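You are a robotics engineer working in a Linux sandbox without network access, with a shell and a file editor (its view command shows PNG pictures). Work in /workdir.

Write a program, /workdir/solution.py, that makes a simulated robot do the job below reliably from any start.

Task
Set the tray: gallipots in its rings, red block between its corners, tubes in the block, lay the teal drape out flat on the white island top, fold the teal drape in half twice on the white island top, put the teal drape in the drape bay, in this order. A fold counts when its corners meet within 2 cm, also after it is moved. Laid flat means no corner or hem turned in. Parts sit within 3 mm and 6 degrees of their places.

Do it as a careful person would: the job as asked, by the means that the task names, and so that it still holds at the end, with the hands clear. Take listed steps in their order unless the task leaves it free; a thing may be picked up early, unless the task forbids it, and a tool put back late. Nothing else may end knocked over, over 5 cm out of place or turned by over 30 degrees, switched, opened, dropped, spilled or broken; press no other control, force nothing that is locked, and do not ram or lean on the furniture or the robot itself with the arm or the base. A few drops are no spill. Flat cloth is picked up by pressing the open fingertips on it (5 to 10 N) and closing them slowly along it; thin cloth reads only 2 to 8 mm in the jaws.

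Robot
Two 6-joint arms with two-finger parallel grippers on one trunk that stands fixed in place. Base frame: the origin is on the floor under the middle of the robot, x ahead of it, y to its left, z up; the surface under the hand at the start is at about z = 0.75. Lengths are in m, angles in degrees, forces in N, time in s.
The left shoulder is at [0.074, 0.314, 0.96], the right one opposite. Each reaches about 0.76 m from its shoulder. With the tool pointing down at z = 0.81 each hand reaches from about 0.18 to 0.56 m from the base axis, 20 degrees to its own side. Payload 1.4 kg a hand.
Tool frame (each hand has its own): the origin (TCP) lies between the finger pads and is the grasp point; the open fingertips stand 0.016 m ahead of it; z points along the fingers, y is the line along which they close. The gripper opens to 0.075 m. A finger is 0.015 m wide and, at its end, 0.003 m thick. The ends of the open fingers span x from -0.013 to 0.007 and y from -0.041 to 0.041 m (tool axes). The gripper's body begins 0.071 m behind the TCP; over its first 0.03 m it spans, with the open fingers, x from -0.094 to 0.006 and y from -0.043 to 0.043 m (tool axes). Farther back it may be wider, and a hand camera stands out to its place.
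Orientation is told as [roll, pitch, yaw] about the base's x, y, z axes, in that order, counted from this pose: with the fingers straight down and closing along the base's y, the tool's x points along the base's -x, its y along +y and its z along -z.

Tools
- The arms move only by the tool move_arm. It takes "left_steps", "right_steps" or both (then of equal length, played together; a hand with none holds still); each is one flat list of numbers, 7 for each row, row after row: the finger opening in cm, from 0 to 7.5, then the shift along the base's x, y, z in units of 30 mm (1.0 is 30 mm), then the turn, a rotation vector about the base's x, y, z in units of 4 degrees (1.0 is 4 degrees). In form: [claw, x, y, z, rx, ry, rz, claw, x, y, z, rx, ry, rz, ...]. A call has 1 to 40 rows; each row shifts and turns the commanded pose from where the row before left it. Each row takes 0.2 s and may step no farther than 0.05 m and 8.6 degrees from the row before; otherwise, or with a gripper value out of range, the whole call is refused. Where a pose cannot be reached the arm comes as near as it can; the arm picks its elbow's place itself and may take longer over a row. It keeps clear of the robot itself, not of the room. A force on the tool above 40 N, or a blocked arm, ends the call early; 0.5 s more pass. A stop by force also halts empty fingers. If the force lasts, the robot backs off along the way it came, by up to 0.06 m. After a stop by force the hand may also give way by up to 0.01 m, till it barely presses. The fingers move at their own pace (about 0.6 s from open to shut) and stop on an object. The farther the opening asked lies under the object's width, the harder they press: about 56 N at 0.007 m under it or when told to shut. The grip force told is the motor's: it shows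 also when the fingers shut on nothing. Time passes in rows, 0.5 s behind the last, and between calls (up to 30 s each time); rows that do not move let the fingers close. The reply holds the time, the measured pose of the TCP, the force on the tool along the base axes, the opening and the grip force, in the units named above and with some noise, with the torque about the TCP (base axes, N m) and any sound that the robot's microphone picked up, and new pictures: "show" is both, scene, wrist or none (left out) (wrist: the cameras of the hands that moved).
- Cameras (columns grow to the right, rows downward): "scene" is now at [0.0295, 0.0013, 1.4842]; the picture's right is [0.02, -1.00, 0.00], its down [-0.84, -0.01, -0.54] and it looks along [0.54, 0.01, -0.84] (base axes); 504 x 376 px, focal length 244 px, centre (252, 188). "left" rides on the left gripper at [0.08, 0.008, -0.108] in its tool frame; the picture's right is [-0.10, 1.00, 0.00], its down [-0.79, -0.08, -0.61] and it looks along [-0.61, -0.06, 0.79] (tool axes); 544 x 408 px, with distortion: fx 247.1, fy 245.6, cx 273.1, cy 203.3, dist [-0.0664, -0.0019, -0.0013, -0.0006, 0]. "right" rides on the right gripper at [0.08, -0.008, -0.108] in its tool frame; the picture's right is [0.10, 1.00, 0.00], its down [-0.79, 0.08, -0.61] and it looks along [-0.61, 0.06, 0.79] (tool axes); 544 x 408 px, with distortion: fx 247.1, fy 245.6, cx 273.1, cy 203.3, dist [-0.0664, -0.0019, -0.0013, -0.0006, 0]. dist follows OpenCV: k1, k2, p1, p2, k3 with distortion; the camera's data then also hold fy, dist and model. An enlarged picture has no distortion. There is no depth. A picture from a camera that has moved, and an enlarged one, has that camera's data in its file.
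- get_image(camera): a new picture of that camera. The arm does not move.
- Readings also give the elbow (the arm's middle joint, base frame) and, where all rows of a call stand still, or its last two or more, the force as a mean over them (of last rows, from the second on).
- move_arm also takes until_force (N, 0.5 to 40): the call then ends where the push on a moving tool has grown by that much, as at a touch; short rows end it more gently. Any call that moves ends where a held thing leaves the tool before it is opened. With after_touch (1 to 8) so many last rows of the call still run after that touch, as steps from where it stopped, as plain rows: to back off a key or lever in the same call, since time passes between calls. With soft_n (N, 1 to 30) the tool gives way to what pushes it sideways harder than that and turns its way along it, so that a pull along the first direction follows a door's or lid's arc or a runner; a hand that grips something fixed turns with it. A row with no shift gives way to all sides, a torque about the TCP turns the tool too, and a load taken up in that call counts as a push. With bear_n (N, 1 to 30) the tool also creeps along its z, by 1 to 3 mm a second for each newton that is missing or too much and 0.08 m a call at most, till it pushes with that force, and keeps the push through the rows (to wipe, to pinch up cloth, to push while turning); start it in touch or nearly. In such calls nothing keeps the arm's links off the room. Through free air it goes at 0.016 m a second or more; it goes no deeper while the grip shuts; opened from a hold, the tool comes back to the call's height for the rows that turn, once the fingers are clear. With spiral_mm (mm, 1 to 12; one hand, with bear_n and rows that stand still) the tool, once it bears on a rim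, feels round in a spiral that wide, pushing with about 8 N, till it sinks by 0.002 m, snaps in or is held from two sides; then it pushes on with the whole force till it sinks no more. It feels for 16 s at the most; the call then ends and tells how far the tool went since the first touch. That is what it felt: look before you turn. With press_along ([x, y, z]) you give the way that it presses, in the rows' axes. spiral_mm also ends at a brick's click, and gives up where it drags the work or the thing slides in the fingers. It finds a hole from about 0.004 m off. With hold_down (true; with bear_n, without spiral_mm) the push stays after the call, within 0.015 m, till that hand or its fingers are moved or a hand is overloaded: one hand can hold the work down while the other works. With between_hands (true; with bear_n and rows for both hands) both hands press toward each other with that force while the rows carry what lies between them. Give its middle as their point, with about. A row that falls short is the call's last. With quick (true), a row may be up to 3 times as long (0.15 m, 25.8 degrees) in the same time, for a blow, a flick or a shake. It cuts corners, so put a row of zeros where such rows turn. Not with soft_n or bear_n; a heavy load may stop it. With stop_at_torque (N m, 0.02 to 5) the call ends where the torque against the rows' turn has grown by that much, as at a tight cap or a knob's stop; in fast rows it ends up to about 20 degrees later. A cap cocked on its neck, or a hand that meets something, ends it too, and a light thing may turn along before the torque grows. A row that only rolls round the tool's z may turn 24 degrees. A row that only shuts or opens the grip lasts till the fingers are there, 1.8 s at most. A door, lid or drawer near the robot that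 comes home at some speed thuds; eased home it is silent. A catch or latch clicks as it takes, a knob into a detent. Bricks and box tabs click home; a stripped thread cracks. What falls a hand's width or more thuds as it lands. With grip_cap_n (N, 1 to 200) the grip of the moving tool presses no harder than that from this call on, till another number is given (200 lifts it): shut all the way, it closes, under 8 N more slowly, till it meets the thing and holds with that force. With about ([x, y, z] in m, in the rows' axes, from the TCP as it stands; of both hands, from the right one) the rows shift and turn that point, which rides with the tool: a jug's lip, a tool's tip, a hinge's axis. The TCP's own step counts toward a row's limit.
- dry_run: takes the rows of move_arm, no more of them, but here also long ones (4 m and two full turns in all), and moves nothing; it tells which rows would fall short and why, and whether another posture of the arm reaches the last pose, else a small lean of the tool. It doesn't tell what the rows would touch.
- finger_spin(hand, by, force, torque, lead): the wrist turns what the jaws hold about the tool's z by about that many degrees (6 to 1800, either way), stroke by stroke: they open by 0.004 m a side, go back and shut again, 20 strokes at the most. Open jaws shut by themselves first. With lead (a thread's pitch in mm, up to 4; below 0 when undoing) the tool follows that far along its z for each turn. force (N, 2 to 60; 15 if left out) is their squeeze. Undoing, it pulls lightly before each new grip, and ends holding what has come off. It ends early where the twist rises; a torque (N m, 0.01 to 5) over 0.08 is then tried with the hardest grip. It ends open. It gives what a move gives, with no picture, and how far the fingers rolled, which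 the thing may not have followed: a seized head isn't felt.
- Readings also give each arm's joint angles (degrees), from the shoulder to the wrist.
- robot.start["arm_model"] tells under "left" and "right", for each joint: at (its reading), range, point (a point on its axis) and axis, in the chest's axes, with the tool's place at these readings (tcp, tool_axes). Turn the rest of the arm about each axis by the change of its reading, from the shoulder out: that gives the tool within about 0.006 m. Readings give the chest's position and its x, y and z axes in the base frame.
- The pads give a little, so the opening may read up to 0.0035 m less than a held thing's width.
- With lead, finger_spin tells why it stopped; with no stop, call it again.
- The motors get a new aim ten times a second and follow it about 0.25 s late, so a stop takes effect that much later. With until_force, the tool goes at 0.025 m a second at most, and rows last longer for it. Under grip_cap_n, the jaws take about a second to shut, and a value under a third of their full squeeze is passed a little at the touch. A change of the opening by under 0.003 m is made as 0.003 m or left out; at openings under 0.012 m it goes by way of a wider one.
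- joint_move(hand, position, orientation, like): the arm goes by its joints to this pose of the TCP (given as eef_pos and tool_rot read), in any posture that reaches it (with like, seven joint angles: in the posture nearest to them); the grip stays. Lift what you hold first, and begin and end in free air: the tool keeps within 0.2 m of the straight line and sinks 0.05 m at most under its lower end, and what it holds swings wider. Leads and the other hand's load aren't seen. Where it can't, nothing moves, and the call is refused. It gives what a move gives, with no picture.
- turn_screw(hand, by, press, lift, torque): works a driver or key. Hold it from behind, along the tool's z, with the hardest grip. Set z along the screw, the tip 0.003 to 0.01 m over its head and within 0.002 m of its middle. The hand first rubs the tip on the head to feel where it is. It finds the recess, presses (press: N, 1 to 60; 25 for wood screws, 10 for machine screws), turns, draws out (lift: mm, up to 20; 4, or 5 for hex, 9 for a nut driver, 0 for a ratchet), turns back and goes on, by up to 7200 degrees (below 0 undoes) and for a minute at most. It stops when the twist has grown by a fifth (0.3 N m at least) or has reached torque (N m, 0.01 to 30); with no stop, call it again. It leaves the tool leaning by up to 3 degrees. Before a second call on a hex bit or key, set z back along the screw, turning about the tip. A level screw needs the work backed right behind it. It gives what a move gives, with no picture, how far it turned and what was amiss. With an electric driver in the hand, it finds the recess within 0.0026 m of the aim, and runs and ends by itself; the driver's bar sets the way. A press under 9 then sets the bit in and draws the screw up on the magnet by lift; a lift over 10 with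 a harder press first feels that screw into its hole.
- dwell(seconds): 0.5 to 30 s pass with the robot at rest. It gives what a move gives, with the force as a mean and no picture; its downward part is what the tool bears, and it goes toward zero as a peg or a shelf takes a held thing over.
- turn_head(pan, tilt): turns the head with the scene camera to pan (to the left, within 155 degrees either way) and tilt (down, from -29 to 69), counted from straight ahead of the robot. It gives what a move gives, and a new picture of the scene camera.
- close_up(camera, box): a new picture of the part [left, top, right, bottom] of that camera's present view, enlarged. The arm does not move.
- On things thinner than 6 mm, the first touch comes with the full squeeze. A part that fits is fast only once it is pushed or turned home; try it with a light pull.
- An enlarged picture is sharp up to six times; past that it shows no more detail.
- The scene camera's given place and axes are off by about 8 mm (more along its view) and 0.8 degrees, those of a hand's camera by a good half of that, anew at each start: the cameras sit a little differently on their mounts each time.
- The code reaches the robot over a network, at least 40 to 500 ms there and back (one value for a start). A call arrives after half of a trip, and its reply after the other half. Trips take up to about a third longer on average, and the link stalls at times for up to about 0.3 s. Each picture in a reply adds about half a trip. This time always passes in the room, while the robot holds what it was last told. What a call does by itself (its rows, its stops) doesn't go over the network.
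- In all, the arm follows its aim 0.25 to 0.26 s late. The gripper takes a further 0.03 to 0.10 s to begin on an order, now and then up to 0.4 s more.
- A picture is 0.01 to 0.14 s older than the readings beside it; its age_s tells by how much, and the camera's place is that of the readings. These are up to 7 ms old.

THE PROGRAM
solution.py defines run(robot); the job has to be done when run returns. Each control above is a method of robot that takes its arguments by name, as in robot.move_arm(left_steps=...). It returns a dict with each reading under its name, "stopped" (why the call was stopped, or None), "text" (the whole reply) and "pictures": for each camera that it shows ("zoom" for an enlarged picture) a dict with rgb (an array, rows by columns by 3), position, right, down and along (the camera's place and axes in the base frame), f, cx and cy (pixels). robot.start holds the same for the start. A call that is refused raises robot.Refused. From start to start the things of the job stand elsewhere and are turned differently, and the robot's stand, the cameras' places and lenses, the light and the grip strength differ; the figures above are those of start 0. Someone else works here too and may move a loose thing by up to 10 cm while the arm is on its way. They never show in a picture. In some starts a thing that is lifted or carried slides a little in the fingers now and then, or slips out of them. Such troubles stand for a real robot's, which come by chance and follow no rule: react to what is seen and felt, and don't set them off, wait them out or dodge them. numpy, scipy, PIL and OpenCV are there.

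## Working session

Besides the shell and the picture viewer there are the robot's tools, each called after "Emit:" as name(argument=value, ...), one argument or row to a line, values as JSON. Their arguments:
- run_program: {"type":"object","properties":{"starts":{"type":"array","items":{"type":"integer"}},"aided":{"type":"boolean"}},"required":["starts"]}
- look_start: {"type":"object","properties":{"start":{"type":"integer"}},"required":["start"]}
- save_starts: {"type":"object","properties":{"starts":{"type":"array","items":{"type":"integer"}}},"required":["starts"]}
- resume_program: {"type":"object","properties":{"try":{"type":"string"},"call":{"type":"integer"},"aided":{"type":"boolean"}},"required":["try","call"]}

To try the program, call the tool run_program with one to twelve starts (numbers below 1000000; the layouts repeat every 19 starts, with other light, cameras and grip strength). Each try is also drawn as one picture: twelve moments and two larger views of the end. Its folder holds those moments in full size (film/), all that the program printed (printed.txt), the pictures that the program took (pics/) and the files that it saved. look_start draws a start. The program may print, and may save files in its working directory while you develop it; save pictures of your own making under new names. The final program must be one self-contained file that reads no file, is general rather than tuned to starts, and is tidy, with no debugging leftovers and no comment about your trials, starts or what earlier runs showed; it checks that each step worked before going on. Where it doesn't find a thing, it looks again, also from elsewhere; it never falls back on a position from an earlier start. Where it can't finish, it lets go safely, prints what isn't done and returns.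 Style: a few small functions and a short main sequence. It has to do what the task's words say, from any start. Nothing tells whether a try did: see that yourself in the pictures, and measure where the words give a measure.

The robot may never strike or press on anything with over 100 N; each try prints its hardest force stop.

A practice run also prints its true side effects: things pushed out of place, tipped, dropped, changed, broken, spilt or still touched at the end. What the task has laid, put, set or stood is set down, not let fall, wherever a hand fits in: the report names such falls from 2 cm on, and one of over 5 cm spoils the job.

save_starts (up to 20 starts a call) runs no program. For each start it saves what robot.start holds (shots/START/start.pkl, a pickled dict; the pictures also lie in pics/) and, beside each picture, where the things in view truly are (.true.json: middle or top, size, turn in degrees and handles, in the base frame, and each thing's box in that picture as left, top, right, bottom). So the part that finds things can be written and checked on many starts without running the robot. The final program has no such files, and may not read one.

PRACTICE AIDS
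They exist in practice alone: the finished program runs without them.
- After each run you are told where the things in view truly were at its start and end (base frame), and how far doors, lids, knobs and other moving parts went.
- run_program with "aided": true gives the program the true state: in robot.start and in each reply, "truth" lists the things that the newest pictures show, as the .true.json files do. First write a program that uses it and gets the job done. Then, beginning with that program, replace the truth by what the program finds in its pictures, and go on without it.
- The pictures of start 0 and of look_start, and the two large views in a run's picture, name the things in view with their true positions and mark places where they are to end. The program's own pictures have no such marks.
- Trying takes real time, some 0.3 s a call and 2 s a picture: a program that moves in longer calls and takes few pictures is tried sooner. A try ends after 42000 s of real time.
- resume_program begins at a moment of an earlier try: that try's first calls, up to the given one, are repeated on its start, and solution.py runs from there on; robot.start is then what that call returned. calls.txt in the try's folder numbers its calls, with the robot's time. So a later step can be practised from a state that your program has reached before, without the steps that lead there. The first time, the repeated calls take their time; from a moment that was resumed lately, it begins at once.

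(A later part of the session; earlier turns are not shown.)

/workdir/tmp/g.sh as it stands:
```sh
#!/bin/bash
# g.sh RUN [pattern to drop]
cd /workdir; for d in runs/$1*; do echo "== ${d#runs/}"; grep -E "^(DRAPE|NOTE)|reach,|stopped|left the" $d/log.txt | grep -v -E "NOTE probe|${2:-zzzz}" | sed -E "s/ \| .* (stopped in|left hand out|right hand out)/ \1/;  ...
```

Emit:
run_program(
  starts=[9,4,11,14,3,2],
  aided=true,
)

```text
start 9: the program ran to its end; ended at 50 s after 23 calls; force stops 0; side effects: none; picture: runs/070_start9/film.png
truly, at the start (base frame, m): steel gallipot middle [0.295, 0.306, 0.765], turned -78.0 degrees; steel gallipot middle [0.361, 0.283, 0.765], turned -91.0 degrees; red tube block middle [0.435, 0.279, 0.764], turned -99.0 degrees; flushing tube middle [0.529, 0.255, 0.794], turned -75.0 degrees; flushing tube middle [0.571, 0.266, 0.794], turned -75.0 degrees; teal drape middle [0.462, -0.344, 0.756], its own corners [[0.314, -0.248, 0.751], [0.423, -0.584, 0.751], [0.583, -0.43, 0.751], [0.482, -0.108, 0.751]], 48% lying open; white island top top [0.475, -0.265, 0.75], turned -90.0 degrees; drape bay top [0.486, 0.08, 0.754], turned -90.0 degrees; transfer tray middle [0.428, 0.08, 0.76], turned -90.0 degrees; island labels drawer middle [0.36, 0.015, 0.617], slid to 0.0 (shut 0.0, open 0.361); white tube stand middle [0.55, 0.261, 0.763], turned -75.0 degrees
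truly, at the end (base frame, m): steel gallipot middle [0.295, 0.306, 0.765], turned -78.0 degrees; steel gallipot middle [0.361, 0.283, 0.765], turned -91.0 degrees; red tube block middle [0.435, 0.279, 0.764], turned -99.0 degrees; flushing tube middle [0.529, 0.255, 0.794], turned -75.0 degrees; flushing tube middle [0.571, 0.266, 0.794], turned -75.0 degrees; teal drape middle [0.462, -0.344, 0.756], its own corners [[0.314, -0.248, 0.751], [0.423, -0.584, 0.751], [0.583, -0.43, 0.751], [0.482, -0.108, 0.751]], 48% lying open; white island top top [0.475, -0.265, 0.75], turned -90.0 degrees; drape bay top [0.486, 0.08, 0.754], turned -90.0 degrees; island denuding drawer middle [0.36, -0.595, 0.617], slid to 0.0 (shut 0.0, open 0.361)
truly, parts that move: island labels drawer slides from 0 (shut) to 361 (open) mm: 0 at the start, 0 to 0 on the way, 0 at the end; island denuding drawer slides from 0 (shut) to 361 (open) mm: 0 at the start, 0 to 0 on the way, 0 at the end; island tissue drawer slides from 0 (shut) to 361 (open) mm: 0 at the start, 0 to 0 on the way, 0 at the end

start 4: the program ran to its end; ended at 388 s after 212 calls; force stops 0; side effects: none; picture: runs/070_start4/film.png
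truly, at the start (base frame, m): steel gallipot middle [0.306, 0.308, 0.765], turned -158.0 degrees; steel gallipot middle [0.438, 0.328, 0.765], turned -105.0 degrees; red tube block middle [0.497, 0.331, 0.764], turned -91.0 degrees; flushing tube middle [0.553, 0.345, 0.794], turned -90.0 degrees; flushing tube middle [0.597, 0.345, 0.794], turned -90.0 degrees; teal drape middle [0.443, -0.259, 0.756], its own corners [[0.305, -0.148, 0.751], [0.378, -0.493, 0.751], [0.554, -0.357, 0.751], [0.486, -0.026, 0.751]], 47% lying open; white island top top [0.525, -0.215, 0.75], turned -90.0 degrees; drape bay top [0.536, 0.13, 0.754], turned -90.0 degrees; transfer tray middle [0.478, 0.13, 0.76], turned -90.0 degrees; island labels drawer middle [0.41, 0.065, 0.617], slid to 0.0 (shut 0.0, open 0.361); white tube stand middle [0.575, 0.345, 0.763], turned -90.0 degrees
truly, at the end (base frame, m): steel gallipot middle [0.306, 0.308, 0.765], turned -158.0 degrees; steel gallipot middle [0.438, 0.328, 0.765], turned -105.0 degrees; red tube block middle [0.497, 0.331, 0.764], turned -91.0 degrees; flushing tube middle [0.553, 0.345, 0.794], turned -90.0 degrees; flushing tube middle [0.597, 0.345, 0.794], turned -90.0 degrees; teal drape middle [0.546, 0.148, 0.768], its own corners [[0.481, 0.039, 0.772], [0.574, 0.204, 0.755], [0.468, 0.033, 0.764], [0.482, 0.033, 0.758]], 23% lying open; white island top top [0.525, -0.215, 0.75], turned -90.0 degrees; drape bay top [0.536, 0.13, 0.754], turned -90.0 degrees; island denuding drawer middle [0.41, -0.545, 0.617], slid to 0.0 (shut 0.0, open 0.361)
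truly, parts that move: island labels drawer slides from 0 (shut) to 361 (open) mm: 0 at the start, 0 to 0 on the way, 0 at the end; island denuding drawer slides from 0 (shut) to 361 (open) mm: 0 at the start, 0 to 0 on the way, 0 at the end; island tissue drawer slides from 0 (shut) to 361 (open) mm: 0 at the start, 0 to 0 on the way, 0 at the end; island blocks drawer slides from 0 (shut) to 361 (open) mm: 0 at the start, 0 to 0 on the way, 0 at the end; island fourth cable flap turns from 0 (shut) to 95 (open) degrees: -0 at the start, -0 to -0 on the way, -0 at the end

start 11: the program ran to its end; ended at 249 s after 133 calls; force stops 0; side effects: none; picture: runs/070_start11/film.png
truly, at the start (base frame, m): steel gallipot middle [0.26, 0.421, 0.765], turned 161.0 degrees; steel gallipot middle [0.35, 0.411, 0.765], turned -94.0 degrees; red tube block middle [0.465, 0.419, 0.764], turned 109.0 degrees; flushing tube middle [0.581, 0.422, 0.794], turned -111.0 degrees; flushing tube middle [0.623, 0.407, 0.794], turned -111.0 degrees; teal drape middle [0.469, -0.171, 0.756], its own corners [[0.376, -0.021, 0.751], [0.332, -0.371, 0.751], [0.543, -0.3, 0.751], [0.587, 0.035, 0.751]], 47% lying open; white island top top [0.475, -0.115, 0.75], turned -90.0 degrees; drape bay top [0.486, 0.23, 0.754], turned -90.0 degrees; transfer tray middle [0.428, 0.23, 0.76], turned -90.0 degrees; white tube stand middle [0.602, 0.414, 0.763], turned -111.0 degrees; island labels drawer middle [0.36, 0.165, 0.617], slid to 0.0 (shut 0.0, open 0.361)
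truly, at the end (base frame, m): steel gallipot middle [0.26, 0.421, 0.765], turned 161.0 degrees; steel gallipot middle [0.35, 0.411, 0.765], turned -94.0 degrees; red tube block middle [0.465, 0.419, 0.764], turned 109.0 degrees; flushing tube middle [0.581, 0.422, 0.794], turned -111.0 degrees; flushing tube middle [0.623, 0.407, 0.794], turned -111.0 degrees; teal drape middle [0.483, -0.11, 0.756], its own corners [[0.309, -0.121, 0.762], [0.627, -0.225, 0.754], [0.624, -0.248, 0.751], [0.312, -0.108, 0.751]], 42% lying open; white island top top [0.475, -0.115, 0.75], turned -90.0 degrees; drape bay top [0.486, 0.23, 0.754], turned -90.0 degrees; island denuding drawer middle [0.36, -0.445, 0.617], slid to 0.0 (shut 0.0, open 0.361); island labels drawer middle [0.36, 0.165, 0.617], slid to 0.0 (shut 0.0, open 0.361); transfer tray middle [0.428, 0.23, 0.76], turned -90.0 degrees
truly, parts that move: island labels drawer slides from 0 (shut) to 361 (open) mm: 0 at the start, 0 to 0 on the way, 0 at the end; island denuding drawer slides from 0 (shut) to 361 (open) mm: 0 at the start, 0 to 0 on the way, 0 at the end; yellow carry incubator lid turns from 0 (shut) to 95 (open) degrees: -0 at the start, -0 to -0 on the way, -0 at the end; yellow carry incubator latch turns from 0 (shut) to 90 (open) degrees: 0 at the start, 0 to 0 on the way, 0 at the end; island tissue drawer slides from 0 (shut) to 361 (open) mm: 0 at the start, 0 to 0 on the way, 0 at the end; island fourth cable flap turns from 0 (shut) to 95 (open) degrees: -0 at the start, -0 to -0 on the way, -0 at the end; island blocks drawer slides from 0 (shut) to 361 (open) mm: 0 at the start, 0 to 0 on the way, 0 at the end; island third cable flap turns from 0 (shut) to 95 (open) degrees: -0 at the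 start, -0 to -0 on the way, -0 at the end

start 14: the program ran to its end; ended at 371 s after 168 calls; force stops 0; side effects: et drape is still touched; picture: runs/070_start14/film.png
truly, at the start (base frame, m): steel gallipot middle [0.297, 0.261, 0.765], turned -72.0 degrees; steel gallipot middle [0.381, 0.255, 0.765], turned 105.0 degrees; red tube block middle [0.491, 0.275, 0.764], turned -83.0 degrees; flushing tube middle [0.564, 0.294, 0.794], turned -93.0 degrees; flushing tube middle [0.608, 0.292, 0.794], turned -93.0 degrees; teal drape middle [0.379, -0.332, 0.756], its own corners [[0.26, -0.202, 0.751], [0.279, -0.554, 0.751], [0.473, -0.445, 0.751], [0.458, -0.109, 0.751]], 47% lying open; white island top top [0.475, -0.265, 0.75], turned -90.0 degrees; drape bay top [0.486, 0.08, 0.754], turned -90.0 degrees; transfer tray middle [0.428, 0.08, 0.76], turned -90.0 degrees; island labels drawer middle [0.36, 0.015, 0.617], slid to 0.0 (shut 0.0, open 0.361); white tube stand middle [0.586, 0.293, 0.763], turned -93.0 degrees
truly, at the end (base frame, m): steel gallipot middle [0.297, 0.261, 0.765], turned -72.0 degrees; steel gallipot middle [0.381, 0.255, 0.765], turned 105.0 degrees; red tube block middle [0.491, 0.275, 0.764], turned -83.0 degrees; flushing tube middle [0.564, 0.294, 0.794], turned -93.0 degrees; flushing tube middle [0.608, 0.292, 0.794], turned -93.0 degrees; teal drape middle [0.442, -0.213, 0.802], its own corners [[0.506, -0.303, 0.897], [0.312, -0.31, 0.757], [0.274, -0.277, 0.758], [0.496, -0.312, 0.896]], 35% lying open; white island top top [0.475, -0.265, 0.75], turned -90.0 degrees; drape bay top [0.486, 0.08, 0.754], turned -90.0 degrees; transfer tray middle [0.428, 0.08, 0.76], turned -90.0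 degrees; island labels drawer middle [0.36, 0.015, 0.617], slid to 0.0 (shut 0.0, open 0.361); island fourth cable flap middle [0.808, -0.112, 0.742], turned to -0.0 degrees (shut 0.0, open 95.0); island denuding drawer middle [0.36, -0.595, 0.617], slid to 0.0 (shut 0.0, open 0.361)
truly, parts that move: island labels drawer slides from 0 (shut) to 361 (open) mm: 0 at the start, 0 to 0 on the way, 0 at the end; island denuding drawer slides from 0 (shut) to 361 (open) mm: 0 at the start, 0 to 0 on the way, 0 at the end; island blocks drawer slides from 0 (shut) to 361 (open) mm: 0 at the start, 0 to 0 on the way, 0 at the end; island fourth cable flap turns from 0 (shut) to 95 (open) degrees: -0 at the start, -0 to -0 on the way, -0 at the end; island third cable flap turns from 0 (shut) to 95 (open) degrees: -0 at the start, -0 to -0 on the way, -0 at the end

start 3: the program ran to its end; ended at 286 s after 122 calls; force stops 0; side effects: et drape is still touched; picture: runs/070_start3/film.png
truly, at the start (base frame, m): steel gallipot middle [0.314, 0.423, 0.765], turned 122.0 degrees; steel gallipot middle [0.399, 0.449, 0.765], turned -63.0 degrees; red tube block middle [0.531, 0.421, 0.764], turned -99.0 degrees; flushing tube middle [0.629, 0.447, 0.794], turned -86.0 degrees; flushing tube middle [0.673, 0.45, 0.794], turned -86.0 degrees; teal drape middle [0.429, -0.178, 0.756], its own corners [[0.363, -0.015, 0.751], [0.259, -0.352, 0.751], [0.479, -0.318, 0.751], [0.58, 0.004, 0.751]], 47% lying open; white island top top [0.525, -0.115, 0.75], turned -90.0 degrees; drape bay top [0.536, 0.23, 0.754], turned -90.0 degrees; transfer tray middle [0.478, 0.23, 0.76], turned -90.0 degrees; island labels drawer middle [0.41, 0.165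, 0.617], slid to 0.0 (shut 0.0, open 0.361)
truly, at the end (base frame, m): steel gallipot middle [0.399, 0.449, 0.765], turned -63.0 degrees; teal drape middle [0.45, -0.078, 0.816], its own corners [[0.571, 0.07, 0.902], [0.559, -0.21, 0.942], [0.287, -0.23, 0.751], [0.27, 0.031, 0.759]], 52% lying open; white island top top [0.525, -0.115, 0.75], turned -90.0 degrees; drape bay top [0.536, 0.23, 0.754], turned -90.0 degrees; transfer tray middle [0.478, 0.23, 0.76], turned -90.0 degrees; island fourth cable flap middle [0.858, 0.037, 0.742], turned to -0.0 degrees (shut 0.0, open 95.0); island labels drawer middle [0.41, 0.165, 0.617], slid to 0.0 (shut 0.0, open 0.361)
truly, parts that move: island labels drawer slides from 0 (shut) to 361 (open) mm: 0 at the start, 0 to 0 on the way, 0 at the end; yellow carry incubator lid turns from 0 (shut) to 95 (open) degrees: -0 at the start, -0 to -0 on the way, -0 at the end; island denuding drawer slides from 0 (shut) to 361 (open) mm: 0 at the start, 0 to 0 on the way, 0 at the end; island tissue drawer slides from 0 (shut) to 361 (open) mm: 0 at the start, 0 to 0 on the way, 0 at the end; island blocks drawer slides from 0 (shut) to 361 (open) mm: 0 at the start, 0 to 0 on the way, 0 at the end; yellow carry incubator latch turns from 0 (shut) to 90 (open) degrees: 0 at the start, 0 to 0 on the way, 0 at the end; yellow carry incubator power switch turns from -11 (shut) to 11 (open) degrees: -11 at the start, -11 to -11 on the way, -11 at the end; island fourth cable flap turns from 0 (shut) to 95 (open) degrees: -0 at the start, -0 to -0 on the way, -0 at the end

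start 2: the program ran to its end; ended at 385 s after 209 calls; force stops 0; side effects: none; picture: runs/070_start2/film.png
truly, at the start (base frame, m): steel gallipot middle [0.286, 0.352, 0.765], turned -104.0 degrees; steel gallipot middle [0.37, 0.327, 0.765], turned -84.0 degrees; red tube block middle [0.484, 0.326, 0.764], turned -111.0 degrees; flushing tube middle [0.573, 0.314, 0.794], turned -62.0 degrees; flushing tube middle [0.612, 0.335, 0.794], turned -62.0 degrees; teal drape middle [0.353, -0.274, 0.756], its own corners [[0.236, -0.142, 0.751], [0.249, -0.494, 0.751], [0.446, -0.39, 0.751], [0.435, -0.053, 0.751]], 48% lying open; white island top top [0.475, -0.215, 0.75], turned -90.0 degrees; drape bay top [0.486, 0.13, 0.754], turned -90.0 degrees; transfer tray middle [0.428, 0.13, 0.76], turned -90.0 degrees; island labels drawer middle [0.36, 0.065, 0.617], slid to 0.0 (shut 0.0, open 0.361); white tube stand middle [0.593, 0.324, 0.763], turned -62.0 degrees
truly, at the end (base frame, m): steel gallipot middle [0.286, 0.352, 0.765], turned -104.0 degrees; steel gallipot middle [0.37, 0.327, 0.765], turned -84.0 degrees; red tube block middle [0.484, 0.326, 0.764], turned -111.0 degrees; flushing tube middle [0.573, 0.314, 0.794], turned -62.0 degrees; flushing tube middle [0.612, 0.335, 0.794], turned -62.0 degrees; teal drape middle [0.496, 0.149, 0.768], its own corners [[0.426, 0.069, 0.776], [0.535, 0.183, 0.763], [0.421, 0.046, 0.761], [0.44, 0.067, 0.758]], 21% lying open; white island top top [0.475, -0.215, 0.75], turned -90.0 degrees; drape bay top [0.486, 0.13, 0.754], turned -90.0 degrees; island denuding drawer middle [0.36, -0.545, 0.617], slid to 0.0 (shut 0.0, open 0.361)
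truly, parts that move: island labels drawer slides from 0 (shut) to 361 (open) mm: 0 at the start, 0 to 0 on the way, 0 at the end; island denuding drawer slides from 0 (shut) to 361 (open) mm: 0 at the start, 0 to 0 on the way, 0 at the end; yellow carry incubator lid turns from 0 (shut) to 95 (open) degrees: -0 at the start, -0 to -0 on the way, -0 at the end; island tissue drawer slides from 0 (shut) to 361 (open) mm: 0 at the start, 0 to 0 on the way, 0 at the end; island blocks drawer slides from 0 (shut) to 361 (open) mm: 0 at the start, 0 to 0 on the way, 0 at the end; island fourth cable flap turns from 0 (shut) to 95 (open) degrees: -0 at the start, -0 to -0 on the way, -0 at the end; island third cable flap turns from 0 (shut) to 95 (open) degrees: -0 at the start, -0 to -0 on the way, -0 at the end
```

```bash
cd /workdir; tmp/g.sh 070 "press|clearance|^DRAPE|closer|touch|free|sides|slide|scoop"
```

```text
== 070_start11
flat -7 335 5 -4 357 0 max 357
laid 15. -27. -7. -34. 
fold1 -3 -5 16 22 0 7 max 23
turned -3 -13 11 3 23 3 max 23
FAILED Slipped "the drape's hem was not where it had been seen" 'run' 1703 'run' 1727 'cloth_chain' 1723 '<lambda>' 1721 'fold' 1521 'take_near_corners' 1474 'gather' 129
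== 070_start14
flat 17 342 6 16 356 0 max 356
laid -2. 0. 8. -16. 
fold1 21 -3 2 -22 10 2 max 24
turned 7 12 2 -14 -22 0 max 26
gather right .0019 lean 15
gather left .0029 lean 30
laid 15. 43. -7. 40. 
laid 16. 43. -9. 40. 
laid 13. 39. -10. 36. 
laid 10. 38. -12. 35. 
== 070_start2
flat 18 333 0 17 357 0 max 357
laid -9. -17. -13. -25. 
fold1 -5 -15 6 0 9 2 max 16
turned 11 -12 11 -8 3 2 max 19
gather right .0026 lean 10
gather left .0026 lean 35
laid 15. 20. 2. -16. 
fold2 2 1 23 38 -21 -1 -10 -27 -1 max 48
gather right .003 lean 10
gather left .0036 lean 15
bay -14 2 18 95 116 5 -19 -21 3 max 178
== 070_start3
flat 68 279 6 6 279 0 max 287
laid 0. -37. -7. 12. 
laid 14. -23. 1. 17. 
laid -1. -40. -10. 7. 
laid -30. -37. -16. -12. 
== 070_start4
flat 71 326 0 22 202 2 max 333
laid -19. -68. 20. -21. 
laid -29. -14. -14. -36. 
fold1 4 -19 2 0 17 2 max 19
turned 15 -1 2 -9 4 2 max 15
gather right .0029 lean 5
#144 move_arm t=276.5 stopped in row 6 left hand : the held thing left the tool
gather left .0034 lean 35
laid 42. 54. 9. 29. 
fold2 9 1 15 16 21 -3 -2 -17 -3 max 42
gather right .0025 lean 15
gather left .0034 lean 30
bay -1 6 14 92 171 -3 -14 0 6 max 201
== 070_start9
```

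```bash
cd /workdir && ls dev && wc -l dev/p*.py
```

```text
c0.py
c1.py
c2.py
c3.py
c4.py
c5.py
c6.py
c7.py
d0.py
dbg.py
e1.py
e10.py
e11.py
e12.py
e13.py
e14.py
e15.py
e16.py
e17.py
e18.py
e19.py
e2.py
e20.py
e21.py
e22.py
e23.py
e24.py
e25.py
e26.py
e27.py
e28.py
e29.py
e3.py
e4.py
e5.py
e6.py
e7.py
e8.py
e9.py
lib0.py
p1_base.py
p2_calib.py
p3_parts.py
p4_drape_sight.py
p5_drape.py
x0.py
y0.py
y1.py
z0.py
z1.py
  450 dev/p1_base.py
  250 dev/p2_calib.py
  398 dev/p3_parts.py
   93 dev/p4_drape_sight.py
  383 dev/p5_drape.py
 1574 total
```

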